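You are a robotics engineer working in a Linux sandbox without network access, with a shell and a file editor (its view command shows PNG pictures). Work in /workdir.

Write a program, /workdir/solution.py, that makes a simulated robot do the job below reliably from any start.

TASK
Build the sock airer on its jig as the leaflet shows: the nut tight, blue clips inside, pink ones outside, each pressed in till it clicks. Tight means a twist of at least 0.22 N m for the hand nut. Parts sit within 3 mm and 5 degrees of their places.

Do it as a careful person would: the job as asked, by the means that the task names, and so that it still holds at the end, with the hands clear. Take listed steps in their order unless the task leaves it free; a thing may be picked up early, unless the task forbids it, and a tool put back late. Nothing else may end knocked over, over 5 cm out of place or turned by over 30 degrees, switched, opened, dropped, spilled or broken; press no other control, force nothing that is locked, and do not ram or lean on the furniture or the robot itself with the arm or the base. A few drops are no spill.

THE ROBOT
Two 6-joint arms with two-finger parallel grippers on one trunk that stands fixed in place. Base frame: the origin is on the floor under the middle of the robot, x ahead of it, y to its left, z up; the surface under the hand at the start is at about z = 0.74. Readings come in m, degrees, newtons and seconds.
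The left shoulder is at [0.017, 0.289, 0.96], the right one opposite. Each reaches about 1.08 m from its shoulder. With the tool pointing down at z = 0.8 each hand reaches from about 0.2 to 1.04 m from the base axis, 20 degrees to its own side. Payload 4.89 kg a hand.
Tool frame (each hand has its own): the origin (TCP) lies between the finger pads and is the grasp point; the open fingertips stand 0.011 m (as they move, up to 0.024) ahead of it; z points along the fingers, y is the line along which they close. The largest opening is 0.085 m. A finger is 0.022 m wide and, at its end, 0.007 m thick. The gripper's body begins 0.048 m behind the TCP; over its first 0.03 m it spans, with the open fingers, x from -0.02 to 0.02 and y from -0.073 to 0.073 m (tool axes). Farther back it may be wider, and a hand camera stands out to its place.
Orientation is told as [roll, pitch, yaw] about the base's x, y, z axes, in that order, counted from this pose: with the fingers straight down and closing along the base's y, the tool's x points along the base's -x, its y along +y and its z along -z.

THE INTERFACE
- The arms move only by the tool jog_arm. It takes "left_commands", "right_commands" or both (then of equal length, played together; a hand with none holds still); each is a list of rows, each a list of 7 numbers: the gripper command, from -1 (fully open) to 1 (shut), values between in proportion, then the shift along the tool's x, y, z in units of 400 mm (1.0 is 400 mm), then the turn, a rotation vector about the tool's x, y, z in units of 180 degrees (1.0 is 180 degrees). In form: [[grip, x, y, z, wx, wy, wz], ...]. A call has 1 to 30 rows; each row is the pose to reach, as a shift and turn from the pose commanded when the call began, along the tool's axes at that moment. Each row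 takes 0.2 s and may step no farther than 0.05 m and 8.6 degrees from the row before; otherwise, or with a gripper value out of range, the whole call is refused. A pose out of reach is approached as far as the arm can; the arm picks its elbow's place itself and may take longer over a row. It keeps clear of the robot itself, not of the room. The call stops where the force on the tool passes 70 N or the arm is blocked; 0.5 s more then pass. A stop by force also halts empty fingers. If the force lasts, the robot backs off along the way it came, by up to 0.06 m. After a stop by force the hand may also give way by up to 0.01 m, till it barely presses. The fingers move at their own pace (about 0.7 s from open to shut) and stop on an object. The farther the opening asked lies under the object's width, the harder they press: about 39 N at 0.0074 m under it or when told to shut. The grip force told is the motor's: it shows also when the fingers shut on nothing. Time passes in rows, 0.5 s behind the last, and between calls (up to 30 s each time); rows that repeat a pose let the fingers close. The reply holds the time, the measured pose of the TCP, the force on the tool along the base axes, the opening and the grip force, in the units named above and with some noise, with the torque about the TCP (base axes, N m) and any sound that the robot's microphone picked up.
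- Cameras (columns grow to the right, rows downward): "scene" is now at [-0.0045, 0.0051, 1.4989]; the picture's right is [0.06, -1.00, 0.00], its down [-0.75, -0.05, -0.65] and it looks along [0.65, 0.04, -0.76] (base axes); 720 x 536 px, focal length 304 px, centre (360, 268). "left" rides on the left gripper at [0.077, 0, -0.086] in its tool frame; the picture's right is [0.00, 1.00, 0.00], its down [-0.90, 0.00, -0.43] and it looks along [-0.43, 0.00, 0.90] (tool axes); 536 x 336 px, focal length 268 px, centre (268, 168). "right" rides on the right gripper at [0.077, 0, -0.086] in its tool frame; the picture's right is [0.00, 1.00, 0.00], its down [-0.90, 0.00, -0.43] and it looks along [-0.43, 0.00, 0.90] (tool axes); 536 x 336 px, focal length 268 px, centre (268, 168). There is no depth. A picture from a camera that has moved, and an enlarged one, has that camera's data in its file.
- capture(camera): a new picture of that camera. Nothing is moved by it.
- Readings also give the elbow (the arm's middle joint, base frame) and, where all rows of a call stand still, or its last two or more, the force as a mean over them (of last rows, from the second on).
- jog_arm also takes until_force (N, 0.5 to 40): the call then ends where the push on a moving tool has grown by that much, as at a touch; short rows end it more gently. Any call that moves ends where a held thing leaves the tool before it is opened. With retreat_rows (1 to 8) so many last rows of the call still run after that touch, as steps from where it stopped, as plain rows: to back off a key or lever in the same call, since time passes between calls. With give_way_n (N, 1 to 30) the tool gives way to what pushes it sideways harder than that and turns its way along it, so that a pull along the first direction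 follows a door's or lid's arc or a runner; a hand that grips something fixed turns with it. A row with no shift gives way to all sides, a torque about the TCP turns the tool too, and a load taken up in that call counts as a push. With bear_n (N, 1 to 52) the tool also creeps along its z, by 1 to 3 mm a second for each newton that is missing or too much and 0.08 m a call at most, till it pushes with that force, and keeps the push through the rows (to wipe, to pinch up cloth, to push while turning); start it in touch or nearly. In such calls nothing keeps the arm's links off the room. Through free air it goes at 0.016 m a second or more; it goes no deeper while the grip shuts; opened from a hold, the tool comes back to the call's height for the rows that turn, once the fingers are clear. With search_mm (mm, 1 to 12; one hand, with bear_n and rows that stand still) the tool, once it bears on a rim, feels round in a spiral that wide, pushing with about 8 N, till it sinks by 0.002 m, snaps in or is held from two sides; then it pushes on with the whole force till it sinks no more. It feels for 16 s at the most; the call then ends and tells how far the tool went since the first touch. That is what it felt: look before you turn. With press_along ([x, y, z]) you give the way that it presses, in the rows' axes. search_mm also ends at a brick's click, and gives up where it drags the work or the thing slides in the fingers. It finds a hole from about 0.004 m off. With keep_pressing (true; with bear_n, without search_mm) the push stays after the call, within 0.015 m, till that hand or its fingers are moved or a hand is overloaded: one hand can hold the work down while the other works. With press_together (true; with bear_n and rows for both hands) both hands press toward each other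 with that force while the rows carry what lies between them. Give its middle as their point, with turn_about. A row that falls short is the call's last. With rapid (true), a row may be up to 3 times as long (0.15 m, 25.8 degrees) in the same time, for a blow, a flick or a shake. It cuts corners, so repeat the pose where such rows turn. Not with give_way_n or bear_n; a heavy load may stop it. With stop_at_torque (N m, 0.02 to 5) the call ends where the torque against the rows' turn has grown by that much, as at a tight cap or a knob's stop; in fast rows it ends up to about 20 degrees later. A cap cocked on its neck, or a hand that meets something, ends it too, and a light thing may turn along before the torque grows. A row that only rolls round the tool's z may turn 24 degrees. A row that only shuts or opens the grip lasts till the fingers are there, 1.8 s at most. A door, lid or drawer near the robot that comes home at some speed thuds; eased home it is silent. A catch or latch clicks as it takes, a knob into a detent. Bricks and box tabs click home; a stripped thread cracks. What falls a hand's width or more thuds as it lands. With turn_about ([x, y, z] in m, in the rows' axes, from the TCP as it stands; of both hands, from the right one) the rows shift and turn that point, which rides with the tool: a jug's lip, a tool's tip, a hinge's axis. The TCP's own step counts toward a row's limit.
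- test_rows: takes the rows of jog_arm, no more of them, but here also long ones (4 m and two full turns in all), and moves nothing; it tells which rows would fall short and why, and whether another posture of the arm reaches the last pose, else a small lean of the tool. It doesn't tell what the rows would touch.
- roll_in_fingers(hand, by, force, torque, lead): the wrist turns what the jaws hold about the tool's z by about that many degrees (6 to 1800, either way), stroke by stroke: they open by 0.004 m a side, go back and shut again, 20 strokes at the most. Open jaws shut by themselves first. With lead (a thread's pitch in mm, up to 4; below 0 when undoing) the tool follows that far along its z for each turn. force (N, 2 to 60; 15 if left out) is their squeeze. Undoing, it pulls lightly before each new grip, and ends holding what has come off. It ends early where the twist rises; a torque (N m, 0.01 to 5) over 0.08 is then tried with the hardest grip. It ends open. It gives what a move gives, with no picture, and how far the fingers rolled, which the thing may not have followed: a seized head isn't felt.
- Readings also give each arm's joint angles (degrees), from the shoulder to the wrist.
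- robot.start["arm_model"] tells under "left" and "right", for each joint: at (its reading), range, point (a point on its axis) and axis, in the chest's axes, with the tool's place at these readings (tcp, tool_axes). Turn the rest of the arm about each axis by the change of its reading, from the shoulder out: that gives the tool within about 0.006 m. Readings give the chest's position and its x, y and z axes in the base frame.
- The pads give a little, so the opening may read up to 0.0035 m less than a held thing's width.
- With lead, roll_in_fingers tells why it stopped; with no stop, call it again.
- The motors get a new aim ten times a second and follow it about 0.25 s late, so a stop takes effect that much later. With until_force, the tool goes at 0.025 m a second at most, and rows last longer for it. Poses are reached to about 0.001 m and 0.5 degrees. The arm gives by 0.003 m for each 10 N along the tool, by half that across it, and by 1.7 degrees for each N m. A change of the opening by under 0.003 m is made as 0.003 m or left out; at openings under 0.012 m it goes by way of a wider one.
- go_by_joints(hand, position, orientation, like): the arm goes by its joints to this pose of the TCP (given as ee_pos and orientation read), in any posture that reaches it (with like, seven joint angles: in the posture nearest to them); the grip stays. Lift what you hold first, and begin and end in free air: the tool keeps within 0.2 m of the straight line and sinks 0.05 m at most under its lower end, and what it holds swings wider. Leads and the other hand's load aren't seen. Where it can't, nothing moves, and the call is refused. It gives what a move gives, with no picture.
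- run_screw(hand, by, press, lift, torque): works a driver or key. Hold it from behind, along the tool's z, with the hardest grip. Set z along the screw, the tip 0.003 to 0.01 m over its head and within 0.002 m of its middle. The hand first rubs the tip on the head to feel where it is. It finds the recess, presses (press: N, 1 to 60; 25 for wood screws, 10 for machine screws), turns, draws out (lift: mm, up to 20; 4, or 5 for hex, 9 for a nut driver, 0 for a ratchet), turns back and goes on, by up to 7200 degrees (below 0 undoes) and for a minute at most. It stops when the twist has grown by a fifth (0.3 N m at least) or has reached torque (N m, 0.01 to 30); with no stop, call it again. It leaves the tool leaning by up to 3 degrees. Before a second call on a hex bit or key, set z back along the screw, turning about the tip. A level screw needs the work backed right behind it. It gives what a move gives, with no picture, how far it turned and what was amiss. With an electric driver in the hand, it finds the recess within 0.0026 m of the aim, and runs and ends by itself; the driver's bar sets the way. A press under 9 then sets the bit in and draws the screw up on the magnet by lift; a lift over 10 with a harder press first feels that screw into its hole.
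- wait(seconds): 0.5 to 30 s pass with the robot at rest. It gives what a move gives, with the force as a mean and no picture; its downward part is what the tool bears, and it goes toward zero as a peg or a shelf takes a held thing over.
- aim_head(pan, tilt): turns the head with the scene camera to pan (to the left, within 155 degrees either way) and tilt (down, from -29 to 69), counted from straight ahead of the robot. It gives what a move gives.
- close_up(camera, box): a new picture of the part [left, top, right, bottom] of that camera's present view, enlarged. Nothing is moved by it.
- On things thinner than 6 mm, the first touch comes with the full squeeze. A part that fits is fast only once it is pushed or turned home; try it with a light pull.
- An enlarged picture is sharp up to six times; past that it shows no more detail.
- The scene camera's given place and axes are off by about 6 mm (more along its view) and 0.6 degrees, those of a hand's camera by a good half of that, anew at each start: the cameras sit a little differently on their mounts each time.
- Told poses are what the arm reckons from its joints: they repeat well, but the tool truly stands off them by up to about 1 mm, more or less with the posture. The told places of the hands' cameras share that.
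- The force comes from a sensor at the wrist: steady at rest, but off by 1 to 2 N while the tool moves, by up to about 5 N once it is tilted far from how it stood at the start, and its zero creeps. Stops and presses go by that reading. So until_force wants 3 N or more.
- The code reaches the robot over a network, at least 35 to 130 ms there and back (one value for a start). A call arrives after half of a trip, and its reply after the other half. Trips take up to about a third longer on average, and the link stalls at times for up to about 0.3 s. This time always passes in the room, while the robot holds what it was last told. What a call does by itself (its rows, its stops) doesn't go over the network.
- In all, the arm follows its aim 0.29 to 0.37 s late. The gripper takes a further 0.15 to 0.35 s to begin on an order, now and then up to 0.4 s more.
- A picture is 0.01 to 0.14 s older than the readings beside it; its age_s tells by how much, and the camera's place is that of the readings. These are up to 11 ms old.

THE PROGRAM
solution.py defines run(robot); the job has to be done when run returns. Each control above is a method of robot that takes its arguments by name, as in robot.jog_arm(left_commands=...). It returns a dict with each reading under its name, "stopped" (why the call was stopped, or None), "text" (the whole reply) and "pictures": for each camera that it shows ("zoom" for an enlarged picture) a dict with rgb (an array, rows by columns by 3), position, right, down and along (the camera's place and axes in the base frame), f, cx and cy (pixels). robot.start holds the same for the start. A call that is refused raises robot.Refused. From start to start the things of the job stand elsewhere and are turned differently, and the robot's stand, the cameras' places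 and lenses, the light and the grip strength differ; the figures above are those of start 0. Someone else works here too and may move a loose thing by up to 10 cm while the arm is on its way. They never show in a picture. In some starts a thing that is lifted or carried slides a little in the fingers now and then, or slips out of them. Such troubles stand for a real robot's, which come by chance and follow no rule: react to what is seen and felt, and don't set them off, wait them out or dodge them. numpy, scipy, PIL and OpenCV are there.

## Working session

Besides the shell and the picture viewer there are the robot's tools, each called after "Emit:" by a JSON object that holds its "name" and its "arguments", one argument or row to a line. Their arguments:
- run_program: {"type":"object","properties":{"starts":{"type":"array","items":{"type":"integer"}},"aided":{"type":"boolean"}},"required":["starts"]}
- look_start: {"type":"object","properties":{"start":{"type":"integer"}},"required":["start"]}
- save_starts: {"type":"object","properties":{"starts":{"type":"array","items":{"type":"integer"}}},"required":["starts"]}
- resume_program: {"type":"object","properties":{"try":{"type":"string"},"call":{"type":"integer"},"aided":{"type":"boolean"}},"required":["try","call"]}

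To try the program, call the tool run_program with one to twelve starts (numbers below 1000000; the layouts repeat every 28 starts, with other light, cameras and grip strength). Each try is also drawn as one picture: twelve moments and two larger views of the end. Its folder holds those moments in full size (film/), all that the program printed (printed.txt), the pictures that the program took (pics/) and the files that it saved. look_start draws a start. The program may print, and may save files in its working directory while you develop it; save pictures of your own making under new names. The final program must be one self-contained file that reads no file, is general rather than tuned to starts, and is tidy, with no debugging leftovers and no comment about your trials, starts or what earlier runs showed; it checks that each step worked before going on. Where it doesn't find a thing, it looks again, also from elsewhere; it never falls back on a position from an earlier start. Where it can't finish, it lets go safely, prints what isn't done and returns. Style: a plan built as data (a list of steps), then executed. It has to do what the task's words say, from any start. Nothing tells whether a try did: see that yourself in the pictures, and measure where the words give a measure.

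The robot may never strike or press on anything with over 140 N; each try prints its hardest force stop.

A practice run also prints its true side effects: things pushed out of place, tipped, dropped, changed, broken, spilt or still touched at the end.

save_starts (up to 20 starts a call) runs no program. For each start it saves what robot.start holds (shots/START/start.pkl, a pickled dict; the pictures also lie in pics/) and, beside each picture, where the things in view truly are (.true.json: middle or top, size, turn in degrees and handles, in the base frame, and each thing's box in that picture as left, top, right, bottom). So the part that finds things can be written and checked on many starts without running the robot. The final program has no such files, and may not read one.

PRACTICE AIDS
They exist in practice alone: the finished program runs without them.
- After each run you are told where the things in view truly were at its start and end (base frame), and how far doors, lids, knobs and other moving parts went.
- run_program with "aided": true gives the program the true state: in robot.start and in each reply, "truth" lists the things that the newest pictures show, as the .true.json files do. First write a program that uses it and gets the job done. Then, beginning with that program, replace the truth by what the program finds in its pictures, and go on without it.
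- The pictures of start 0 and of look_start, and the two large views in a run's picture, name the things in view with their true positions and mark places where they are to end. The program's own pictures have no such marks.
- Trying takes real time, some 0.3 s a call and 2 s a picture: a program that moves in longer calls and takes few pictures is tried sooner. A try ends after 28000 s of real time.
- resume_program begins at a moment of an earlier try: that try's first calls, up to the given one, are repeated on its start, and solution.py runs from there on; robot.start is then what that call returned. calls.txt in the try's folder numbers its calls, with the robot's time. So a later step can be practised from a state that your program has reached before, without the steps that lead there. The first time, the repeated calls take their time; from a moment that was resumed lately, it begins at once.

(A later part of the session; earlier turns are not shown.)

```bash
cd /workdir && cat src/20_vision.py src/50_parts.py
```

```text
# ---------------------------------------------------------------- pictures

COLOURS = {  # what has to be positive, given log(red / green) and log(blue / green) with the table's grey at zero
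    "green": lambda a, b: (-0.22 - a, 0.02 + 0.2 * a - b),
    "blue": lambda a, b: (-0.25 - a, b - 0.17),
    "pink": lambda a, b: (a - 0.28, b + 0.13),
    "yellow": lambda a, b: (a + 0.05, -0.21 - 0.6 * np.maximum(a, 0.1) - 0.5 * b),
    "wood": lambda a, b: (a - 0.1, -0.2 - b, 0.42 + 1.2 * a + b),
    None: lambda a, b: (np.ones(a.shape),),
}


def chroma(rgb):
    logs = np.log(rgb + 4.0)
    return np.stack([logs[..., 0] - logs[..., 1], logs[..., 2] - logs[..., 1]], -1)


def grey_of(picture):
    """The camera's colour cast, from the greyish middle of a picture."""
    rgb = cv2.blur(picture["rgb"].astype(np.float32), (5, 5))
    rgb = rgb[len(rgb) // 8:len(rgb) * 2 // 3]
    tint = chroma(rgb)
    return np.median(tint[(rgb.min(2) > 30) & (np.abs(tint).max(2) < 0.3)], 0)


def lookup(image, pixels):
    pixels = pixels.astype(np.float32)
    return cv2.remap(image, pixels[..., 0], pixels[..., 1], cv2.INTER_LINEAR)


class View:
    """A picture, the pose of its camera and the solids that may stand in its way."""

    def __init__(self, picture, grey, camera=None, blockers=()):
        axes = np.array([picture["right"], picture["down"], picture["along"]]).T
        self.told = pose(picture["position"], Rotation.from_matrix(axes).as_matrix())
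        self.camera = self.told if camera is None else camera
        self.f, self.centre = picture["f"], np.array([picture["cx"], picture["cy"]]) - 0.5
        self.image = cv2.GaussianBlur(picture["rgb"].astype(np.float32), (0, 0), 0.8)
        self.grey, self.blockers = grey, list(blockers)

    def behind(self, solids):
        """The same view with more in its way."""
        view = copy.copy(self)
        view.blockers = self.blockers + solids
        return view

    def project(self, points, camera=None):
        local = apply(inv(self.camera if camera is None else camera), points)
        return self.centre + self.f * local[..., :2] / np.maximum(local[..., 2:], 1e-3)

    def on_level(self, pixels, z):
        """Where the rays through these pixels meet the level z."""
        rays = np.c_[(pixels - self.centre) / self.f, np.ones(len(pixels))] @ self.camera[:3, :3].T
        return self.camera[:3, 3] + rays * (z - self.camera[2, 3]) / np.minimum(rays[:, 2:], -1e-3)

    def within(self, pixels, margin=5):
        return ((pixels > margin) & (pixels < np.array(self.image.shape[1::-1]) - margin - 1)).all(-1)

    def scale(self, points):
        """Pixels to the metre at these points."""
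        return self.f / np.maximum(apply(inv(self.camera), points)[..., 2], 1e-3)

    def has_colour(self, rgb, colour, leeway=0.13):
        """Where the colour shows; the leeway allows for gloss and blur."""
        tint = chroma(rgb) - self.grey
        return np.min(COLOURS[colour](tint[..., 0], tint[..., 1]), 0) > -leeway

    def mask(self, colour):
        return (self.has_colour(self.image, colour, 0) & (self.image.max(2) > 18)).astype(np.float32)

    def shows(self, points):
        return self.within(self.project(points)) & ~hidden(points, self.camera[:3, 3], self.blockers)

    def edges(self, shape, T):
        """The shape's edge samples that this view shows: points, directions, ways out, creases."""
        E, eye = shape.edges, apply(inv(T), self.camera[:3, 3])
        sight = unit(eye - E[:, :3])
        face, wall = (E[:, 6:9] * sight).sum(1), (E[:, 9:12] * sight).sum(1)
        world = apply(T, E[:, :3])
        wide = wall * E[:, 12] * self.scale(world) > 4
        keep = np.where(wall > 0, wide | (face <= 0) & (E[:, 12] == 0), face > 0)
        keep &= self.shows(world) & ~hidden(E[:, :3], eye, shape.solids, 0.3 * MM)
        out = np.where(face[:, None] > 0, E[:, 9:12], E[:, 6:9])
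        crease = (face > 0) & (wall > 0) & (E[:, 6:9] @ T[2, :3] > 0.7)
        return E[keep, :3], E[keep, 3:6], out[keep], crease[keep]

    def normals(self, T, points, along, out):
        """Pixels and outward picture normals of edge samples, for one pose or for a stack of them."""
        pixels, ahead, beyond = (self.project(p @ T[..., :3, :3].swapaxes(-1, -2) + T[..., None, :3, 3])
                                 for p in (points, points + along * 1e-4, points + out * 1e-4))
        normals = unit(ahead - pixels)[..., ::-1] * (1, -1)
        return pixels, normals * np.sign(((beyond - pixels) * normals).sum(-1, keepdims=True))

    def best_of(self, shape, colour, poses, slack):
        """Of many like poses, the one whose edges lie within slack of the strongest contrasts."""
        unblocked, poses, scores = copy.copy(self), np.asarray(poses), []
        unblocked.blockers = []
        points, along, out, _ = unblocked.edges(shape, poses[len(poses) // 2])
        if len(points) < 8:
            return poses[len(poses) // 2]
        reach = max(2.0, slack * self.scale(poses[0][:3, 3]))
        for first in range(0, len(poses), 500):
            pixels, normals = self.normals(poses[first:first + 500], points, along, out)
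            inner, outer = (lookup(self.image, pixels + normals * side) for side in (-reach, reach))
            contrast = np.linalg.norm(inner - outer, axis=2) / (np.linalg.norm(inner, axis=2) + 20)
            scores += list((contrast.clip(0, 0.3) * self.has_colour(inner, colour) * self.within(pixels, reach)).sum(1))
        return poses[np.argmax(scores)]

    def match(self, shape, colour, T, slack):
        """Picture edges near the shape's: model points, pixels, normals, and how many were sought."""
        points, along, out, crease = self.edges(shape, T)
        if not len(points):
            return points, np.zeros((0, 2)), np.zeros((0, 2)), 0
        pixels, normals = self.normals(T, points, along, out)
        reach = max(3, int(slack * self.scale(apply(T, points)).mean()))
        steps = np.arange(-reach - 3, reach + 4)
        line = pixels[:, None] + normals[:, None] * steps[:, None]
        beside = normals[:, None, ::-1] * (1, -1)
        profile = np.mean([lookup(self.image, line + beside * k) for k in (-1.5, 0, 1.5)], 0)
        change = profile[:, 3:-1] - profile[:, 1:-3]
        slope = np.linalg.norm(change, axis=2)
        before, peak, after = slope[:, :-2], slope[:, 1:-1], slope[:, 2:]
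        valid = (peak > before) & (peak >= after) & (peak > 4 + slope.min(1)[:, None]) & self.within(line[:, 3:-3], 3)
        valid &= self.has_colour(profile[:, :-6], colour) & ~(crease[:, None] & (change[:, 1:-1].sum(2) > 0))
        score = valid * peak * np.exp(-(steps[3:-3] / reach) ** 2)
        found = np.flatnonzero(score.max(1) > 0)
        at = found, score.argmax(1)[found]
        offset = steps[3:-3][at[1]] + 0.5 * (before[at] - after[at]) / (before[at] - 2 * peak[at] + after[at])
        return points[found], pixels[found] + normals[found] * offset[:, None], normals[found], len(points)

    def misses(self, matches, T, camera=None):
        """How far, in pixels, matched edges lie from those of the shape at T."""
        points, pixels, normals, _ = matches
        return ((self.project(apply(T, points), camera) - pixels) * normals).sum(1)

    def plan(self, colour, z):
        """The colour's mask laid on the level z, as a map of the table."""
        grid = np.dstack([*MAP, np.full(MAP[0].shape, z)])
        plan = lookup(self.mask(colour), self.project(grid).clip(-9, 9999))
        plan[plan > 0] *= self.shows(grid[plan > 0])
        return plan


CELL = 2 * MM
MAP = np.meshgrid(np.arange(0.2, 1.3, CELL), np.arange(-0.8, 0.9, CELL))


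def on_map(cells):
    return np.array([MAP[0][0, 0], MAP[1][0, 0]]) + np.asarray(cells) * CELL


def softened(misses, soft):
    """Residuals whose squares make a Cauchy loss, so that stray edges count little."""
    return np.sign(misses) * soft * np.sqrt(np.log1p((misses / soft) ** 2))


def fit(views, shape, colour, T, play, slack=2.5 * MM, anchor=None):
    """The pose near T that fits the views, and the share of its edges that were seen.

    play tells how far each of the six coordinates may be expected to lie from the anchor, in mm and degrees.
    """
    anchor = T if anchor is None else anchor
    play = np.asarray(play) * (MM, MM, MM, 1, 1, 1)
    x = twist(inv(anchor) @ T) / play
    scale = np.mean([view.scale(T[:3, 3]) for view in views])

    def misses(v):
        moved = anchor @ nudge(v * play)
        return np.concatenate([view.misses(found, moved) for view, found in zip(views, matches)])

    for share in (1, 0.7, 0.4, 0.3, 0.2, 0.2):
        matches = [view.match(shape, colour, T, slack * share) for view in views]
        if len(misses(x)) < 12:
            return T, 0.0
        soft = max(0.7, 0.3 * slack * share * scale)
        x = least_squares(lambda v: np.r_[softened(misses(v), soft), v], x, method="lm", max_nfev=60).x
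        T = anchor @ nudge(x * play)
    return T, (np.abs(misses(x)) < max(1.2, 0.15 * slack * scale)).sum() / sum(found[3] for found in matches)


def best_seen(fits):
    return max(fits, key=lambda found: found[1], default=(None, 0.0))


def play_on(normal, slide, swing, stiff=0.01):
    """The play of a thing that can slide and swing on a plane; normal is in the thing's axes."""
    across = np.arange(3) == np.abs(normal).argmax()
    return np.r_[np.where(across, stiff, slide), np.where(across, swing, stiff)]


def spread(T, xs=(0,), ys=(0,), zs=(0,), pitches=(0,), yaws=(0,)):
    """A grid of poses round T, in mm and degrees along its own axes."""
    grid = np.array(list(itertools.product(xs, ys, zs, (0,), pitches, yaws)), float)
    poses = np.tile(np.eye(4), (len(grid), 1, 1))
    poses[:, :3, 3], poses[:, :3, :3] = grid[:, :3] * MM, Rotation.from_rotvec(grid[:, 3:], degrees=True).as_matrix()
    return T @ poses


def span(reach, step):
    return np.arange(-reach, reach + step / 2, step)


def spot_jig(view, z):
    """The middle of the wooden disc with the pale hub in it, or None."""
    radius = np.hypot(*np.meshgrid(span(0.15, CELL), span(0.15, CELL)))
    ring, hub = (radius > 0.048) & (radius < 0.13), radius < 0.04
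    score = cv2.filter2D(view.plan("wood", z), -1, (ring / ring.sum() - hub / hub.sum()).astype(np.float32))
    _, best, _, cell = cv2.minMaxLoc(score)
    return np.r_[on_map(cell), z] if best > 0.45 else None


def spot_leaflet(view, places, yaws, slack):
    """Of these places and turns, the pose at which the leaflet's outline is lighter inside than outside, or None."""
    paper = np.log(cv2.morphologyEx(view.image.mean(2), cv2.MORPH_CLOSE, np.ones((7, 7))) + 5)
    found, best = None, 0.6
    for yaw in yaws:
        outline, out = (apply(turn("z", yaw), LEAFLET.edges[:, k:k + 3]) for k in (0, 9))
        inner, outer = (lookup(paper, view.project(places[:, None] + outline + out * side)) for side in (-slack, slack))
        score = ((inner - outer) / 0.15).clip(-1, 1).mean(1)
        if score.max() > best:
            found, best = pose(places[score.argmax()]) @ turn("z", yaw), score.max()
    return found


def spot_blotches(plan):
    """The places at which a map holds something of a part's size, the largest first."""
    solid = cv2.morphologyEx((plan > 0.5).astype(np.uint8), cv2.MORPH_OPEN, np.ones((3, 3)))
    _, _, stats, middles = cv2.connectedComponentsWithStats(solid)
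    areas = stats[:, cv2.CC_STAT_AREA]
    return [on_map(middles[k]) for k in np.argsort(-areas)[:10] if 20 < areas[k] < 4000]


def spot_patches(plan, length, width, least=0.5):
    """The places (x, y, yaw) at which a map holds patches of this size."""
    rows, columns = np.nonzero(plan > 0.5)
    if len(rows) * CELL ** 2 < least * length * width:
        return []
    half = int((np.hypot(length, width) / 2 + 0.012) / CELL)
    corner = np.maximum((columns.min() - half, rows.min() - half), 0)
    plan = plan[corner[1]:rows.max() + half, corner[0]:columns.max() + half].copy()
    grid = np.dstack(np.meshgrid(span(half, 1), span(half, 1))) * CELL
    yaws, kernels, found = np.arange(0, 180, 5), [], []
    for yaw in yaws:
        outside = (np.abs(grid @ turn("z", yaw)[:2, :2]) - (length / 2, width / 2)).max(2)
        inside, round_it = outside < 0, (outside > 0.003) & (outside < 0.012)
        kernels.append((inside / inside.sum() - 0.6 * round_it / round_it.sum()).astype(np.float32))
    while len(found) < 12:
        scores = np.array([cv2.filter2D(plan, -1, kernel, borderType=cv2.BORDER_CONSTANT) for kernel in kernels])
        k, row, column = np.unravel_index(scores.argmax(), scores.shape)
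        if scores.max() < least:
            break
        found.append((*on_map(corner + (column, row)), yaws[k]))
        box = cv2.boxPoints(((float(column), float(row)), (length / CELL + 4, width / CELL + 4), float(yaws[k])))
        cv2.fillConvexPoly(plan, box.round().astype(np.int32), 0)
    return found


# ---------------------------------------------------------------- finding the parts

COUNTS = {(CLIP, "pink"): 6, (CLIP, "blue"): 6, (NUT, "yellow"): 1, (ARM, "green"): 6}
FOOTPRINTS = {  # length, width and level of the patch that a lying thing makes, and the height of its top
    ARM: (0.124, 0.017, 0.008, ARM_HEIGHT),
    NUT: (0.066, 0.066, 0.004, NUT_HEIGHT),
    BOARD: (0.144, 0.180, 0.014, BOARD_HEIGHT),
}


def patches(bench, view, shape, colour, least=0.5):
    """Rough poses of the things of this kind that lie on the table."""
    length, width, level, top = FOOTPRINTS[shape]
    plan = view.plan(colour, bench.table + level)
    return [pose((x, y, bench.table + top)) @ turn("z", yaw) for x, y, yaw in spot_patches(plan, length, width, least)]


def locate(view, shape, colour, T):
    """From a rough pose, that of a thing which is shifted or turned on its ground, and the share of its edges seen."""
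    play = play_on(T[2, :3], 20, 10)
    if shape is BOARD:
        T = view.best_of(shape, colour, spread(T, span(12, 3), span(12, 3), yaws=span(6, 2)), 3 * MM)
    T, seen = fit([view], shape, colour, T, play, 5 * MM)
    if shape is ARM and tilt_of(T) < 1:
        guesses = [view.best_of(shape, colour, spread(T @ turn("z", yaw), span(45, 1)), 1 * MM) for yaw in (0, 180)]
        T, seen = best_seen(fit([view], shape, colour, guess, play, 1.8 * MM) for guess in guesses)
    if shape is CLIP and 0.2 < seen < 0.6:  # sides that are seen at a graze mirror the ground
        T, seen = fit([view], shape, None, T, play, 1.8 * MM)
    return T, seen


def stands_at(view, colour, T):
    """Whether the view shows a clip of this colour at this pose."""
    return lookup(view.mask(colour), view.project(apply(T, CLIP_HEAD))[None]).mean() > 0.5


def look_at(bench, place, distance=0.32, pointing=-UP, reach=None):
    """A hand's view of a place, enlarged to this reach round it if one is given."""
    ring, hand = np.c_[polygon(1, 8), np.zeros(8)], bench.nearer_hand(place)
    bench.go(hand, bench.viewpoint(hand, place + 0.05 * ring, distance, pointing=pointing))
    hand.grip(FULL_OPENING)
    return hand.snap(None if reach is None else place + reach * ring)


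def take_stock(bench, view, shape, colour):
    """Brings the list up to date with the things of this kind that a view shows lying ready."""
    view = view.behind(bench.solids([part for part in bench.parts if not part.fixed]))
    for T in patches(bench, view, shape, colour):
        T, seen = locate(view, shape, colour, T)
        new, olds = Part(shape, colour, T), bench.loose(shape, colour)
        if seen < 0.6 or view.shows(new.points).mean() < (0.75 if shape is BOARD else 0.55):
            continue
        if all(apart(old.pose, T)[0] > 0.012 for old in olds):
            bench.ground = cv2.convexHull(np.float32([*bench.ground, *new.points[:, :2]]))[:, 0]
            bench.parts = [part for part in bench.parts if shape is ARM or part not in olds] + [new]
            if shape is BOARD:
                bench.parts = [part for part in bench.parts if part.shape is not CLIP or part.fixed or part.fallen]
                bench.parts += [Part(CLIP, tint, seat) for seat in T @ BOARD_SEATS for tint in CLIP_HOLES
                                if stands_at(view, tint, seat)]


def accounted_for(bench, colour, margin):
    """Solids round the known parts of this colour."""
    return [solid for part in bench.parts if part.colour == colour for solid in part.shape.solids_at(part.pose, margin)]


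def strays(bench, view, colour, margin):
    """The places, on the table or on the jig, at which a view shows this colour though no known part is there."""
    view, eye = view.behind(bench.solids(bench.parts) + accounted_for(bench, colour, margin)), view.camera[:3, 3]
    for x, y in spot_blotches(view.plan(colour, bench.table + 0.008)):
        place = np.array([[x, y, bench.table + 0.008]])
        if hidden(place, eye, JIG.solids_at(bench.jig.pose))[0]:
            place = view.on_level(view.project(place), bench.jig.pose[2, 3] + 0.008)
        yield place[0]


def carve(bench, views, colour, place):
    """The points of the largest unknown lump round a place that has this colour from all sides."""
    levels = np.arange(bench.table + 0.002, bench.table + 0.16, 0.003) - place[2]
    grid = place + np.stack(np.meshgrid(span(0.1, 0.003), span(0.1, 0.003), levels), -1)
    points, known = grid.reshape(-1, 3), accounted_for(bench, colour, 2 * MM)
    coloured = np.array([lookup(view.mask(colour), view.project(grid.reshape(-1, len(levels), 3))).ravel() > 0.5
                         for view in views])
    votes, likely = np.zeros(len(points)), np.flatnonzero(coloured.sum(0) >= 2)
    for view, has in zip(views, coloured[:, likely]):
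        explained = hidden(view.on_level(view.project(points[likely]), bench.table), view.camera[:3, 3], known)
        votes[likely] += view.shows(points[likely]) * np.where(has, ~explained, -len(views))
    labels, count = ndimage.label((votes >= 2).reshape(grid.shape[:3]), np.ones((3, 3, 3)))
    return grid[labels == np.bincount(labels.ravel())[1:].argmax() + 1] if count else points[:0]


def principal_pose(points):
    """A pose in the middle of the points, with x along their length."""
    axes = np.linalg.svd(points - points.mean(0), full_matrices=False)[2].T
    axes[:, 2] = np.cross(axes[:, 0], axes[:, 1])
    return pose(axes @ np.percentile(points @ axes, (2, 98), axis=0).mean(0), axes)


def ribbed_face(views, T):
    """The pose of an arm that lies at T or the other way up, told by its ribs where they show clear of its outline."""
    def ribs_seen(view, face):
        def clear(points):
            pixels, outline = (view.project(apply(face, each)) for each in (points, ARM.edges[:, :3]))
            return (np.linalg.norm(pixels[:, None] - outline, axis=2) > 4).all(1)

        found = view.match(RIBS, "green", face, 0.3 * MM)
        near = np.abs(view.misses(found, face)) < 1.5
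        return clear(found[0][near]).sum() - 0.2 * clear(view.edges(RIBS, face)[0]).sum()

    return max((T @ face for face in ARM_FACES), key=lambda face: sum(ribs_seen(view, face) for view in views))


def make_out(views, shape, colour, lump):
    """The pose, in any posture, of the part that makes this lump, and the share of its edges seen."""
    seen_as, own, found = principal_pose(lump), inv(principal_pose(shape.edges[:, :3])), []
    clearest = max(views, key=lambda view: view.shows(lump).sum() * np.ptp(view.project(lump), axis=0).max())
    for end, roll in itertools.product((0, 180), range(0, 180, 30)):
        poses = spread(seen_as @ turn("YX", (end, roll)), span(30, 1), span(4, 2), span(4, 2)) @ own
        T, _ = fit(views, shape, colour, clearest.best_of(shape, colour, poses, 1.5 * MM), [20] * 6, 6 * MM)
        found.append(fit(views, shape, colour, T, [20] * 6, 3 * MM))
    T, seen = best_seen(each for each in found if apply(each[0], shape.points)[:, 2].min() > lump[:, 2].min() - 0.012)
    return ribbed_face(views, T) if shape is ARM and seen else T, seen


def examine(bench, shape, colour, place):
    """Looks at a place from five sides for a part that has come to lie there."""
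    views = []
    for tilt, heading in ((0, 0), (35, 0), (35, 90), (35, 180), (35, 270)):
        views.append(look_at(bench, place, 0.26, leaning(tilt, heading), 0.09).behind(bench.solids(margin=1 * MM)))
    lump = carve(bench, views, colour, place)
    T, seen = make_out(views, shape, colour, lump) if len(lump) > 30 else (None, 0)
    if seen > 0.6:
        part = Part(shape, colour, levelled(T) if tilt_of(T) < 3 else T)
        height = T[2, 3] - bench.table - (BOARD_HEIGHT + CLIP_HEIGHT if shape is CLIP else FOOTPRINTS[shape][3])
        part.fallen = tilt_of(T) >= 3 or abs(height) > 3 * MM
        part.pose = part.pose if part.fallen else raised(part.pose, -height)
        bench.parts.append(part)


def places_to_look(bench, shape, colour):
    """Where a part went missing, where the head sees this colour, then round the jig, then all over the table."""
    level = bench.table + 0.012
    yield from (np.r_[place, level] for place in bench.lost[:2])
    view = bench.head_view()
    if shape is CLIP:
        yield from (T[:3, 3] for T in patches(bench, view.behind(JIG.solids_at(bench.jig.pose)), BOARD, "wood", 0.25)[:2])
    for place in strays(bench, view, colour, 0.015):
        if all(np.linalg.norm(part.points - place, axis=1).min() > 0.025 for part in bench.loose(shape, colour)):
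            yield place
    for heading in (0, 50, -50, 100, -100, 150, -150):
        yield apply(pose((*bench.jig.pose[:2, 3], level)) @ turn("z", heading), (0.23, 0, 0))
    yield from np.array(list(itertools.product((0.5, 0.8), (0.5, 0.25, -0.25, -0.5), [level])))


def search(bench, shape, colour, anyhow):
    """Looks about until all parts of this kind are known: lying ready, or anyhow. Returns whether they are."""
    def missing():
        return sum((part.shape, part.colour) == (shape, colour) for part in bench.parts) < COUNTS[shape, colour]

    places = places_to_look(bench, shape, colour)
    while missing():
        place = next(places, None)
        if place is None:
            return False
        with contextlib.suppress(NoWay):
            view = look_at(bench, place)
            for kind in ((BOARD, "wood"), (NUT, "yellow"), (ARM, "green"))[:2 if anyhow else 3]:
                take_stock(bench, view, *kind)
            for spot in strays(bench, view, colour, 4 * MM) if anyhow else ():
                if missing():
                    examine(bench, shape, colour, spot)
    return True


def find_parts(bench):
    for shape, colour in COUNTS:
        if not (search(bench, shape, colour, False) or search(bench, shape, colour, True)):
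            raise Trouble(f"a {colour} {shape.name} is not to be found")
```

```bash
cd /workdir && cat dev/build.sh dev/drop.py dev/resume.sh dev/ed.py dev/debug.py; sed -n 1,200p dev/lib.py; cat dev/stand.py; ls runs | tail -30
```

```text
#!/bin/sh
# build.sh [try-file] : development build
cd /workdir && cat src/*.py $1 dev/debug.py > solution.py && python -m py_compile solution.py && python -m pyflakes solution.py 2>/dev/null | head


# ---- practice only: let go of some parts on the way
_follow = Hand.follow
_DROP = dict(n=0)
def _follow2(self, path):
    if 'rng' not in _DROP:
        _DROP['rng'] = rng = np.random.default_rng(int(abs(np.sum(self.robot.start['pictures']['scene']['position'])) * 1e5) + DROP_SEED)
        _DROP['at'] = set(rng.choice(13, DROP_COUNT, replace=False).tolist())
    if self.load and self.load.shape is CLIP and len(path) > 9 and DBG['bench'].grasp.final:
        _DROP['n'] += 1
        if _DROP['n'] - 1 in _DROP['at']:
            k = int(_DROP['rng'].integers(3, len(path) - 3))
            self.play(path[:k]); self.opening = 0.025; self.play(path[k:k + 3]); self.grip(0)
            raise Trouble('practice drop')
    _follow(self, path)
Hand.follow = _follow2
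DROP_SEED, DROP_COUNT = 1, 3
PLAN.insert([s[0] for s in PLAN].index('start the nut'), ('survey', survey))
#!/bin/sh
# resume.sh run call try-file
cd /workdir && dev/build.sh $3 && python - <<EOF
import pickle,base64
c=pickle.load(open('runs/$1/checkpoints.pkl','rb'))[$2]
open('solution.py','a').write('\nCKPT_CALL=$2\nCKPT_LABEL=%r\nCKPT=%r\n'%(c[0],base64.b64encode(c[1])))
print(c[0])
EOF
def sub(path, old, new, n=1):
    path = '/workdir/' + path
    s = open(path).read(); assert s.count(old) == n, (path, old, s.count(old)); open(path, 'w').write(s.replace(old, new))
def between(path, a, b, new):
    path = '/workdir/' + path
    s = open(path).read(); assert s.count(a) == 1, (a, s.count(a)); i = s.index(a); j = len(s) if b is None else s.index(b, i + 1)
    open(path, 'w').write(s[:i] + new + s[j:])
G, V, H, B, P, K, S = ['src/' + n for n in ('10_geometry.py', '20_vision.py', '30_hand.py', '40_bench.py', '50_parts.py', '60_handling.py', '70_steps.py')]


# ---- development hooks
import pickle, time, warnings
warnings.filterwarnings('ignore', 'Gimbal')
np.set_printoptions(suppress=True, precision=2, linewidth=200)
DBG = dict(n=0, views=[], fits=[], quiet=False)
_log = open('log.txt', 'w')
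def log(*a):
    print(*a, file=_log); _log.flush()
def fmt(T):
    return '[%.1f %.1f %.1f | %.2f %.2f %.2f]' % (*(T[:3, 3] * 1000), *Rotation.from_matrix(T[:3, :3]).as_euler('xyz', degrees=True))
_vinit = View.__init__
def _init(self, picture, *a, **k):
    _vinit(self, picture, *a, **k); self.picture = picture
View.__init__ = _init
_fit = fit
def fit(views, shape, colour, T, play, *a, **k):
    R, seen = _fit(views, shape, colour, T, play, *a, **k)
    if len(views) > 1: return R, seen
    _record(views[0], shape, colour, T, play, a, k, R, seen)
    return R, seen
def _record(self, shape, colour, T, play, a, k, R, seen):
    DBG['n'] += 1
    pts = self.edges(shape, R)[0]
    log('  fit', DBG['n'], shape.name, colour, fmt(R), 'seen %.2f of %d' % (seen, len(pts)), 'f %.0f' % self.f)
    if not any(v is self.picture for v in DBG['views']): DBG['views'].append(self.picture)
    DBG['fits'].append(dict(n=DBG['n'], picture=self.picture, grey=self.grey, camera=self.camera, blockers=self.blockers, shape=shape.name, colour=colour, T=T, play=play, a=a, k=k, R=R, seen=seen))
_make_out = make_out
def make_out(views, shape, colour, lump):
    R, seen = _make_out(views, shape, colour, lump)
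    if R is None:
        log('MAKE_OUT nothing', len(lump)); return R, seen
    log('MAKE_OUT', shape.name, len(lump), fmt(principal_pose(lump)), '->', fmt(R), 'seen %.2f' % seen)
    for v in views: _record(v, shape, colour, R, None, (), {}, R, seen)
    near(R[:3, 3])
    return R, seen
def near(p):
    for t in DBG.get('truth') or []:
        if np.linalg.norm(np.subtract(t['centre'], p)) < 0.045: log('   TRUTH', t['name'], t['centre'], t['yaw'], 'tilt', t.get('tilt'), t['foot_top_z'])
_play = Hand.play
def _play2(self, path, **o):
    r = _play(self, path, **o)
    if DBG['quiet'] and not r: return r
    extra = [l for l in self.reading['text'].split('\n') if not l.startswith(('t:', 'left_', 'right_', 'left j', 'right j', 'chest', 'head'))]
    log('    t%.1f' % self.reading['t'], self.name[0], len(path), o or '', self.read('ee_pos'), self.read('orientation'), 'F', self.read('ft_force'), 'w', self.read('grip_width'), self.read('finger_force'), ' | '.join(extra)[:400].replace("the force on the tool changed by as much as was asked; the commanded pose now lies on the row's line, as far along as the tool got", 'touch'))
    return r
Hand.play = _play2
_settle = Hand.settle
def _settle2(self, goal, key=(0, 0, 0)):
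    n = self.robot.calls; DBG['quiet'] = True
    try: _settle(self, goal, key)
    finally: DBG['quiet'] = False
    log('    settle x%d' % (self.robot.calls - n), self.read('ee_pos'), self.read('orientation'), 'key err', 1000 * (apply(self.pose, key) - apply(goal, key)), 'ang %.2f' % apart(self.pose, goal)[1])
Hand.settle = _settle2
_solve = solve_mount
def solve_mount(views, poses, level=None):
    j, m = _solve(views, poses, level); log('MOUNT jig', fmt(j), 'err', fmt(inv(CAMERA_MOUNT) @ m), len(views)); return j, m
def _wrap(name, before=None, after=None):
    f = globals()[name]
    def g(*a, **k):
        if before: log(name.upper(), before(*a, **k))
        r = f(*a, **k)
        if after: log(name.upper(), '->', after(r, *a, **k))
        return r
    globals()[name] = g
_wrap('take_stock', after=lambda r, b, v, *a: ' '.join('%s%d' % (c[0] + s.name[0], len(b.loose(s, c))) for s, c in [*COUNTS, (BOARD, 'wood')]))
def fmt_grasp(g):
    return 'cost %.0f %s %s at %s tool %s hold %s rolls %.0f %.0f spare %.3f %.3f' % (g.cost, g.hand.name, g.part, fmt(g.part.pose), fmt(g.tool @ DOWNWARD), fmt(g.hold @ DOWNWARD), g.hand.roll(g.tool), g.hand.roll(g.goal @ inv(g.hold)), g.hand.spare_reach(g.tool), g.hand.spare_reach(g.goal @ inv(g.hold)))
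_wrap('choose_grasp', after=lambda r, *a, **k: r and fmt_grasp(r) + ('' if r.final else ' STAGED ' + fmt(r.goal)))
_wrap('drag', before=lambda b, p: fmt(p.pose), after=lambda r, b, p: '%s %s' % (r, fmt(p.pose)))
_wrap('put_aside', before=lambda b, h: str(h.load))
_wrap('press_home', before=lambda b, c: str(c))
_wrap('examine', before=lambda b, s, c, p: '%s %s' % (c, p * 1000))
_wrap('measure_leaflet', before=lambda b: b.leaflet is not None and fmt(b.leaflet), after=lambda r, b: '%s %s' % (b.leaflet is not None and fmt(b.leaflet), b.doubt))
_wrap('carve', after=lambda r, *a: len(r))
_wrap('lookout', after=lambda r, b, h, base, over, m: 1000 * apply(inv(over), r[:3, 3]))
_wrap('measure_hold', before=None, after=lambda r, h, *a: fmt(h.hold @ DOWNWARD) + ' key %s' % (apply(h.hold, h.load.shape.key) * 1000))
_wrap('pick', after=lambda r, b, g: 'moved' if not g.hand.load else fmt(g.hand.hold @ DOWNWARD) + ' key %s' % (apply(g.hand.hold, g.part.shape.key) * 1000))
_wrap('line_up', after=lambda r, b, h, base, seat, *a: 'in seat frame %s key err %s' % (fmt(inv(base.pose @ seat) @ h.pose @ h.hold), 1000 * (apply(inv(base.pose @ seat) @ h.pose @ h.hold, h.load.shape.key) - h.load.shape.key)))
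_wrap('engage', after=lambda r, b, h, base, seat, *a: fmt(inv(base.pose @ seat) @ h.pose @ h.hold))
_wrap('survey', after=lambda r, b: '%.2f ' % r[1] + ' '.join('(x%.1f y%.1f a%.1f)' % (*(1000 * (apply(inv(b.home @ arm_seat(k)) @ b.built['arm', k].pose, (.051, 0, 0)) - (.051, 0, 0)))[:2], bearing((inv(b.home @ arm_seat(k)) @ b.built['arm', k].pose)[:3, 0])) for k in range(6)))
def odd():
    for t in DBG.get('truth') or []:
        if t.get('tilt', 0) > 2 or .748 < t['foot_top_z'][0] < .816 or t['foot_top_z'][0] > .823: log('   TRUTH', t['name'], t['centre'], t['yaw'], 'tilt', t.get('tilt'), t['foot_top_z'])
_tinit = Trouble.__init__
def _t2(self, *a):
    _tinit(self, *a); log('TROUBLE', *a); odd()
Trouble.__init__ = _t2
import io, zlib, base64
_CK = {}
_CLS = dict(Grasp=Grasp, Bench=Bench, Hand=Hand, Part=Part, View=View, **{'S' + s.name: s for s in list(globals().values()) if isinstance(s, Shape)})
class _Robot:
    def __init__(self, robot): self._r = robot; self.calls = globals().get('CKPT_CALL', 0)
    def __getattr__(self, name):
        f = getattr(self._r, name)
        if name in ('start', 'Refused'): return f
        def g(**k):
            self.calls += 1
            r = f(**k)
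            if name not in ('jog_arm', 'capture', 'close_up', 'wait', 'aim_head'):
                log('    CALL', name, k, ' | '.join(l for l in r['text'].split('\n') if not l.startswith(('t:', 'left_', 'right_', 'left j', 'right j', 'chest', 'head'))), *[r.get(k.get('hand', 'left') + '_' + w) for w in ('ee_pos', 'orientation', 'ft_force', 'wrist_torque', 'grip_width')])
            if r.get('truth'): DBG['truth'] = r['truth']
            return r
        return g
def checkpoint(bench, label):
    class P(pickle.Pickler):
        def persistent_id(self, o):
            if isinstance(o, _Robot): return 'robot'
            if isinstance(o, np.ndarray) and o.size > 100000: return ('zeros', o.shape)
            for k, v in _CLS.items():
                if v is o: return k
    f = io.BytesIO(); P(f, protocol=2).dump(bench)
    _CK[bench.robot.calls] = (label, zlib.compress(f.getvalue())); log('CHECKPOINT', bench.robot.calls, label)
    pickle.dump(_CK, open('checkpoints.pkl', 'wb'))
def restore(robot):
    class U(pickle.Unpickler):
        def persistent_load(self, k):
            return robot if k == 'robot' else np.zeros(k[1], np.float32) if isinstance(k, tuple) else _CLS[k]
    bench = U(io.BytesIO(zlib.decompress(base64.b64decode(CKPT)))).load()
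    r = robot.wait(seconds=0.5)
    for h in bench.hands: h.reading = r
    return bench
def final_truth(robot):
    b = DBG.get('bench')
    if not (b and DBG.get('truth') and b.home is not None): return
    robot.capture(camera='scene')
    rows = []
    for t in DBG['truth']:
        p = apply(inv(b.home), t['centre']); k = int(np.round(bearing(p) / 60)) % 6
        q = apply(inv(SLOTS[k]), p) * 1000; yaw = (t['yaw'] - bearing((b.home @ SLOTS[k])[:3, 0]) + 90) % 180 - 90
        rows.append((t['name'], round(q[0] / 20), k, '%s%d(%.0f %.1f %.0f y%.0f t%s)' % (t['name'][-4:].strip(), k, *q, yaw, t.get('tilt', 0))))
    log('FINAL', ' '.join(r[-1] for r in sorted(rows)))
def _step(name, action):
    def g(b, *a):
        DBG['bench'] = b
        checkpoint(b, name); return action(b, *a)
    return g
PLAN = [(s[0], _step(s[0], globals()[s[1].__name__]), *s[2:]) for s in PLAN]
_run = run
def run(robot):
    robot = _Robot(robot)
    t0 = time.time(); c0 = time.process_time()
    try:
        _run(robot)
        final_truth(robot)
    except Exception as e:
        import traceback; log(traceback.format_exc()); print('CRASH', repr(e))
    finally:
        log('REAL %.0f s, cpu %.0f s' % (time.time() - t0, time.process_time() - c0))
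        for p in DBG['views']:
            if 'png' not in p: p['png'] = cv2.imencode('.jpg', p['rgb'][..., ::-1], [cv2.IMWRITE_JPEG_QUALITY, 96, cv2.IMWRITE_JPEG_SAMPLING_FACTOR, cv2.IMWRITE_JPEG_SAMPLING_FACTOR_444])[1]
        slim = {id(p): {k: v for k, v in p.items() if k != 'rgb'} for p in DBG['views']}
        pickle.dump([dict(f, picture=slim[id(f['picture'])], blockers=[b.astype(np.float32) for b in f['blockers']]) for f in DBG['fits']], open('fits.pkl', 'wb'))
# offline access to the program's pieces
import glob, json, pickle, cv2, numpy as np
np.set_printoptions(suppress=True, precision=3, linewidth=200)
exec(compile(''.join(open(f).read() for f in sorted(glob.glob('/workdir/src/*.py'))), 'src', 'exec'))
def load_pic(path):
    path = path.replace('.png', '').replace('.json', '')
    j = json.load(open(path + '.json'))
    j['rgb'] = cv2.imread(path + '.png')[..., ::-1].copy()
    return j
def fmt(T):
    return '[%.1f %.1f %.1f | %.2f %.2f %.2f]' % (*(T[:3, 3] * 1000), *Rotation.from_matrix(T[:3, :3]).as_euler('xyz', degrees=True))
def load_fits(run):
    F = pickle.load(open(f'/workdir/runs/{run}/fits.pkl', 'rb'))
    return {f['n']: f for f in F}
def view_of(f):
    p = f['picture']
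    if 'rgb' not in p: p['rgb'] = cv2.imdecode(p['png'], 1)[..., ::-1].copy()
    v = View(p, f['grey'], f['camera'], f['blockers']); v.picture = p
    return v
SHAPES = {s.name: s for s in list(globals().values()) if isinstance(s, Shape)}
def draw(v, items, scale=2, gain=None):
    rgb = v.picture['rgb']
    gain = gain or min(3, 200 / np.percentile(rgb, 97))
    im = cv2.resize((rgb[..., ::-1] * gain).clip(0, 255).astype(np.uint8), None, fx=scale, fy=scale, interpolation=cv2.INTER_CUBIC)
    for shape, T, col in items:
        pts = v.edges(shape, T)[0]
        if len(pts):
            for u in (v.project(apply(T, pts)) + 0.5) * scale - 0.5:
                cv2.circle(im, tuple(np.round(u * 8).astype(int)), 6, col, -1, cv2.LINE_AA, 3)
    return im
import io, zlib, types
def load_bench(run, call):
    cls = dict(Grasp=Grasp, Bench=Bench, Hand=Hand, Part=Part, View=View, **{'S' + n: s for n, s in SHAPES.items()})
    class U(pickle.Unpickler):
        def persistent_load(self, k):
            return None if k == 'robot' else np.zeros(k[1], np.float32) if isinstance(k, tuple) else cls[k]
    return U(io.BytesIO(zlib.decompress(pickle.load(open(f'/workdir/runs/{run}/checkpoints.pkl', 'rb'))[call][1]))).load()
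def matched(v, S, col, T, k=1.1, tol=0.4):
    im = draw(v, [], k)
    for u in (v.project(apply(T, v.edges(S, T)[0])) + .5) * k - .5: cv2.circle(im, tuple(u.round().astype(int)), 1, (255, 0, 0), -1)
    M = v.match(S, col, T, 0.5 * MM); d = v.misses(M, T); sc = v.scale(T[:3, 3])
    for u, e in zip((M[1] + .5) * k - .5, d): cv2.circle(im, tuple(u.round().astype(int)), 1, (0, 255, 0) if abs(e) < max(1.2, tol * MM * sc) else (0, 0, 255), -1)
    return im
def sheet(ims, cols):
    ims = list(ims)
    while len(ims) % cols: ims.append(ims[0] * 0)
    cv2.imwrite('/workdir/tmp/a.png', np.vstack([np.hstack(ims[k:k + cols]) for k in range(0, len(ims), cols)]))
import sys,re,glob,numpy as np
# how standing a clip up went: per set-down, the hold as picked, as measured, and the touch heights
for d in sorted(glob.glob('/workdir/runs/'+sys.argv[1]+'*')):
    on=False; row=''
    for l in open(d+'/log.txt'):
        if l.startswith('CHOOSE_GRASP -> cost'):
            if row: print(row[:int(sys.argv[2])])
            row=''; on='clip' in l and 'STAGED' in l and abs(float(l.split('STAGED')[1].split()[4]))<1
            if on: row=d.split('start')[1]+' '+l.split()[4][0]
        if not on: continue
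        nums=lambda s:[float(x) for x in re.findall(r'-?\d+\.?\d*',s)]
        if l.startswith('PICK -> ['): v=nums(l); row+=' w%s pick(%.1f %.1f a%.0f)'%(w,v[0],v[2],v[3])
        if l.startswith('MEASURE_HOLD'): v=nums(l); row+=' | m(%.1f %.1f %.1f a%.1f %.1f)'%tuple(v[:5])
        if 'settle' in l: z0=nums(l)[3]
        if l.startswith('LINE_UP'): h=nums(l)[-1]
        m=re.search(r' w 0\.0(\d+)',l)
        if m: w=m[1]
        if "'until_force': 4}" in l: row+=' touch %.1f'%(h-(z0-nums(l.split('}')[1])[2])*1000)
        if 'search_mm' in l: row+=' S%s%s'%(np.round(np.array(nums(l.split('first touch')[1])[:3])*1000,1) if 'first touch' in l else '', 'sank' if 'it sank' in l else '')
    if row: print(row[:int(sys.argv[2])])
024_start12
024_start15
024_start18
024_start4
024_start5
024_start7
024_start9
025_start4
026_start11
026_start12
026_start15
026_start16
026_start18
026_start19
026_start2
026_start22
026_start4
026_start5
026_start7
026_start9
027_start11
027_start12
027_start15
027_start19
027_start2
027_start23
027_start27
027_start4
027_start5
027_start7
```

```bash
cd /workdir && diff -r src tmp/src_027 && echo same; for d in runs/027_*; do echo "== $d"; cut -c1-110 $d/printed.txt | grep -v '^Not done' ; done; python dev/stand.py 027 260
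```

```text
same
== runs/027_start11
fit blue clip 5: practice drop
fit blue clip 5: the fingers did not get the blue clip
fit blue clip 5: the fingers did not get the blue clip
fit blue clip 5: the fingers did not get the blue clip
== runs/027_start12
fit arm 1: the left hand did not get where it was sent: stopped in row 7 (left hand): the held thing left the 
fit blue clip 5: practice drop
fit pink clip 5: practice drop
fit pink clip 5: practice drop
fit pink clip 6: no hand can take the pink clip to its place
fit pink clip 6: no hand can take the pink clip to its place
fit pink clip 6: no hand can take the pink clip to its place
fit pink clip 6: no hand can take the pink clip to its place
== runs/027_start15
fit arm 1: the left hand did not get where it was sent: stopped in row 7 (left hand): the held thing left the 
fit blue clip 4: practice drop
fit blue clip 4: practice drop
fit blue clip 4: the fingers did not get the blue clip
fit blue clip 4: the fingers did not get the blue clip
== runs/027_start19
fit blue clip 5: practice drop
fit pink clip 3: practice drop
fit pink clip 3: the fingers did not get the pink clip
fit pink clip 3: the fingers did not get the pink clip
fit pink clip 3: the fingers did not get the pink clip
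== runs/027_start2
fit arm 1: the left hand did not get where it was sent: stopped in row 6 (left hand): the held thing left the 
fit arm 6: the left hand did not get where it was sent: stopped in row 12 (left hand): the held thing left the
fit pink clip 2: practice drop
fit pink clip 2: practice drop
fit pink clip 2: practice drop
The airer is built.
== runs/027_start23
fit blue clip 1: practice drop
fit blue clip 1: practice drop
fit blue clip 1: practice drop
fit blue clip 1: no hand can take the blue clip to its place
== runs/027_start27
fit blue clip 2: practice drop
fit blue clip 6: no hand can take the blue clip to its place
fit blue clip 6: no hand can take the blue clip to its place
fit blue clip 6: no hand can take the blue clip to its place
fit blue clip 6: no hand can take the blue clip to its place
== runs/027_start4
fit blue clip 4: practice drop
fit blue clip 4: the blue clip stops 9 mm over its seat
fit blue clip 4: the blue clip stops 9 mm over its seat
fit pink clip 1: practice drop
fit pink clip 5: practice drop
fit pink clip 5: the pink clip stops 10 mm over its seat
The airer is built.
== runs/027_start5
fit blue clip 4: practice drop
fit blue clip 4: practice drop
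fit blue clip 5: the blue clip stops 6 mm over its seat
fit blue clip 5: the right hand did not get where it was sent: stopped in row 4 (right hand): the held thing l
fit blue clip 5: the fingers did not get the blue clip
fit blue clip 5: the fingers did not get the blue clip
== runs/027_start7
fit arm 6: the left hand did not get where it was sent: stopped in row 18 (left hand): the held thing left the
fit arm 6: the green arm is not made out in the fingers
fit arm 6: the left hand did not get where it was sent: stopped in row 25 (left hand): the held thing left the
fit blue clip 1: the right hand did not get where it was sent: stopped in row 8 (right hand): the held thing l
fit blue clip 1: the right hand did not get where it was sent: stopped in row 8 (right hand): the held thing l
fit blue clip 3: practice drop
fit blue clip 3: the fingers did not get the blue clip
fit blue clip 3: the fingers did not get the blue clip
fit blue clip 3: the fingers did not get the blue clip
11 r w161 pick(-19.7 13.0 a-54) | m(-19.7 -0.1 13.2 a-54.5 -0.1) touch 9.1 S[-0.1  5.6 -4.8] | m(-17.4 -0.2 11.2 a-53.3 -0.1) touch 4.8 S[-0.4  3.  -5.5]sank
12 l w12 pick(20.6 5.6 a0) | m(23.1 0.1 10.1 a0.8 -48.0) touch -0.2
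12 l w12 pick(21.8 6.2 a0) | m(22.7 0.1 13.2 a-0.2 48.9) touch -1.9
15 r w12 pick(-30.7 0.0 a-0) | m(-30.9 0.2 -0.2 a-0.0 -48.0) touch 7.8 S[-2.9 -5.  -0.2] | m(-30.9 0.1 -0.2 a0.0 -48.0) touch 8.6 S[-3.3 -3.5 -8.1]sank
15 r w153 pick(21.1 12.5 a-48) | m(22.2 0.3 9.9 a-48.7 -1.2) touch 11.5 S[ 3.8  3.4 -2.4] | m(21.1 0.2 9.8 a-50.2 -0.9) touch 7.9 S[ -1.8  -6.6 -15.9]sank
19 r w119 pick(-22.3 8.1 a-0) | m(-21.7 0.1 8.6 a0.1 -48.0) touch 0.8
19 r
19 r
19 r
2 r w16 pick(19.8 11.7 a48) | m(22.6 -0.0 4.7 a48.6 0.0) touch 13.9 S[-2.9  5.  -8.5] | m(24.9 -0.3 -1.6 a50.1 0.1) touch 10.7 S[  4.   -6.2 -16.4]sank
2 r w128 pick(7.0 22.0 a-54) | m(7.0 0.5 21.7 a-55.3 -0.2) touch 6.9 S[-0.2  0.7 -7.3]sank
2 l w12 pick(19.3 10.8 a0) | m(19.6 -0.3 10.9 a0.0 48.0) touch 0.6
23 r w16 pick(18.8 11.5 a48) | m(19.8 -0.8 7.5 a44.6 -1.5) touch 10.7 S[-0.1  0.3 -8.3]sank
23 r w121 pick(-18.7 9.0 a0) | m(-18.3 -0.1 9.6 a0.0 42.0) touch 0.5
4 r w164 pick(20.1 11.4 a48) | m(24.4 0.1 1.5 a51.5 -0.1) touch 14.8 S[  1.9  -5.5 -13.5]sank
4 r w164 pick(19.6 9.4 a42) | m(23.8 -0.4 0.2 a42.4 0.2) touch 15.3 S[ -2.1   5.2 -11.3] | m(23.6 -0.3 0.4 a46.7 0.5) touch 7.2 S[ -1.   -6.  -18.8]sank
4 r w16 pick(-20.3 13.0 a-54) | m(-20.4 0.3 14.2 a-55.6 0.5) touch 8.7 S[-2.9  4.6 -5.3] | m(-19.4 -0.2 13.7 a-56.2 -0.3) touch 2.8
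4 r w164 pick(18.5 9.1 a-42) | m(20.2 -1.0 4.6 a-41.3 0.9) touch 10.6 S[ 5.2 -0.2 -7. ] | m(9.3 -0.8 -2.8 a-12.3 1.8) touch 9.2 S[-2.3 -5.3 -0.1] | m(9.4 -0.7 -2.9 a-12.4 1.7) touch 9.7 S[-1.9 -5.2 -0.1] | m(9.3 -0.7 -2.9 a-12.3 1.6) touch 9.5 S[ 4.8 -2.6  0. 
4 r w12 pick(-21.5 8.0 a0) | m(-21.0 -0.0 8.6 a-0.0 48.0) touch 8.6 S[ 5.4 -1.9 -0.3] | m(-22.2 0.1 9.3 a-0.2 44.0) touch 8.4 S[-1.8 -5.4 -0.3] | m(-22.3 0.1 9.2 a-0.2 44.0) touch 8.5 S[-2.  -5.4 -0.4] | m(-22.3 0.1 9.3 a-0.3 43.9) touch 8.1 S[-2.7 -4.8 -0.3] 
4 r w164 pick(19.8 11.4 a-48) | m(24.2 -0.2 -0.4 a-45.0 0.2) touch 11.2 S[ 5.   0.  -1.5] | m(15.3 0.7 4.5 a-32.6 0.1) touch 7.9 S[-2.8  3.4 -8.2]sank
4 r w16 pick(-19.9 12.7 a54) | m(-21.0 0.1 14.0 a54.9 0.1) touch 8.5 S[ -2.    1.4 -15.8]sank
4 r w14 pick(13.6 16.7 a48) | m(14.9 -0.1 14.2 a47.1 0.0) touch 11.3 S[ 2.5  5.2 -4.3] | m(13.9 0.3 11.7 a38.3 -0.2) touch 9.9 S[  5.7  -3.  -11.1]sank
4 r w18 pick(-26.5 8.8 a-54) | m(-26.6 0.1 9.0 a-54.4 -0.0) touch 7.4 S[ 0.7 -5.7 -0.5] | m(-26.4 0.1 7.1 a-51.9 0.1) touch 8.2 S[  3.3   4.4 -12.2] | m(-26.3 -0.1 7.6 a-23.2 -1.0) touch -1.0
4 r w12 pick(-38.6 -1.7 a-0) | m(-38.5 0.2 -1.6 a-0.1 -54.0) touch 8.7 S[ 1.5  0.3 -7.7]sank
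4 r w156 pick(18.6 7.4 a-36) | m(20.0 0.2 5.1 a-36.4 -0.6) touch 4.0 S[ 5.7  0.1 -0.7] | m(16.4 0.3 4.5 a-57.9 1.1) touch -10.0
4 r w156 pick(18.5 7.4 a-36) | m(19.1 0.0 5.7 a-35.6 0.7) touch 10.3 S[-3.   4.7 -7.3] | m(9.6 -0.6 -0.1 a-6.2 1.7) touch 9.9 S[-2.7 -5.  -0.1] | m(9.7 -0.6 -0.0 a-6.2 1.7) touch 9.9 S[ 5.1 -2.2  0. ] | m(9.7 -0.6 0.2 a-6.5 1.7) touch 9.7 S[ 5.1 -2.3  0. ] | m
5 l w12 pick(-21.4 6.1 a0) | m(-21.3 0.1 6.4 a0.1 42.0) touch 7.8 S[ 0.7 -0.9 -7.6]sank
5 r w155 pick(18.9 10.1 a-42) | m(22.1 -0.1 3.4 a-42.5 0.0) touch 14.5 S[ 4.9  0.1 -8.1] | m(23.1 -0.2 3.3 a-47.5 -0.1) touch 7.9 S[-2.1 -1.6 -9. ]sank
5 l w16 pick(19.6 9.7 a42) | m(24.1 0.2 0.9 a44.4 0.2) touch 15.7 S[ 0.5  5.1 -5.1] | m(24.4 0.2 0.4 a45.1 0.1) touch 13.0 S[-0.7 -0.8 -7.1]sank
5 r
5 l w12 pick(-21.4 6.6 a0) | m(-21.4 0.1 6.7 a0.1 42.0) touch 8.1 S[ 5.1 -2.3 -0.4] | m(-21.5 0.2 6.6 a0.2 42.0) touch 7.7 S[-2.6 -5.3 -0.6] | m(-21.6 0.3 6.4 a0.3 42.0) touch 7.5 S[ 5.  -2.1 -0.6] | m(-0.9 0.2 -9.8 a0.2 7.0) touch 3.1 S[-3.8  2.7 -2.8] | m(-1
5 r
5 r
5 r
5 r
5 r
5 r
5 r
5 r w125 pick(8.5 21.6 a-42) | m(6.8 0.2 23.7 a-44.4 -0.1) touch 5.2 S[ 4.7 -0.2  2.1]
7 r w165 pick(20.4 11.3 a-48) | m(21.8 0.2 6.8 a-48.9 -0.7) touch 11.0 S[ 0.  -7.5 -8.3]sank
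7 r
```

```bash
cd /workdir && for d in runs/02[2-6]_*; do n=$(grep -c 'left the\|leaves the\|slipped\|no longer in' $d/log.txt); echo "== $d $n"; grep -A3 '^TROUBLE.*\(left the\|leaves\|slip\|no longer in\)' $d/log.txt | grep 'TROUBLE\|TRUTH' | cut -c1-170; done 2>/dev/null | head -90
```

```text
== runs/022_start11 0
== runs/022_start12 0
== runs/022_start2 0
== runs/022_start4 0
== runs/022_start5 0
== runs/022_start7 0
== runs/022_start8 2
TROUBLE the right hand did not get where it was sent: stopped in row 7 (right hand): the held thing left the tool; the commanded pose is now the measured one
== runs/022_start9 0
== runs/023_start11 0
== runs/024_start11 0
== runs/024_start12 0
== runs/024_start15 2
TROUBLE the left hand did not get where it was sent: stopped in row 1 (left hand): the held thing left the tool; the commanded pose is now the measured one
== runs/024_start18 0
== runs/024_start4 0
== runs/024_start5 0
== runs/024_start7 3
TROUBLE the right hand did not get where it was sent: stopped in row 10 (right hand): the held thing left the tool; the commanded pose is now the measured one
   TRUTH sock clip [0.772, -0.244, 0.762] -15.0 tilt 93 [0.752, 0.772]
== runs/024_start9 2
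TROUBLE the left hand did not get where it was sent: stopped in row 10 (left hand): the held thing left the tool; the commanded pose is now the measured one
== runs/025_start4 0
== runs/026_start11 0
== runs/026_start12 2
TROUBLE the left hand did not get where it was sent: stopped in row 7 (left hand): the held thing left the tool; the commanded pose is now the measured one
== runs/026_start15 0
== runs/026_start16 0
== runs/026_start18 0
== runs/026_start19 0
== runs/026_start2 2
TROUBLE the right hand did not get where it was sent: stopped in row 14 (right hand): the held thing left the tool; the commanded pose is now the measured one
== runs/026_start22 0
== runs/026_start4 0
== runs/026_start5 0
== runs/026_start7 4
TROUBLE the left hand did not get where it was sent: stopped in row 8 (left hand): the held thing left the tool; the commanded pose is now the measured one
   TRUTH airer arm [0.911, 0.252, 0.748] -25.0 tilt 90 [0.74, 0.756]
TROUBLE the right hand did not get where it was sent: stopped in row 6 (right hand): the held thing left the tool; the commanded pose is now the measured one
   TRUTH airer arm [0.895, -0.09, 0.825] -29.0 tilt 179 [0.817, 0.833]
   TRUTH sock clip [0.82, -0.42, 0.78] -1.0 tilt 28 [0.746, 0.813]
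   TRUTH sock clip [0.827, -0.127, 0.855] 91.0 tilt 1 [0.824, 0.887]
== runs/026_start9 2
TROUBLE the left hand did not get where it was sent: stopped in row 8 (left hand): the held thing left the tool; the commanded pose is now the measured one
```

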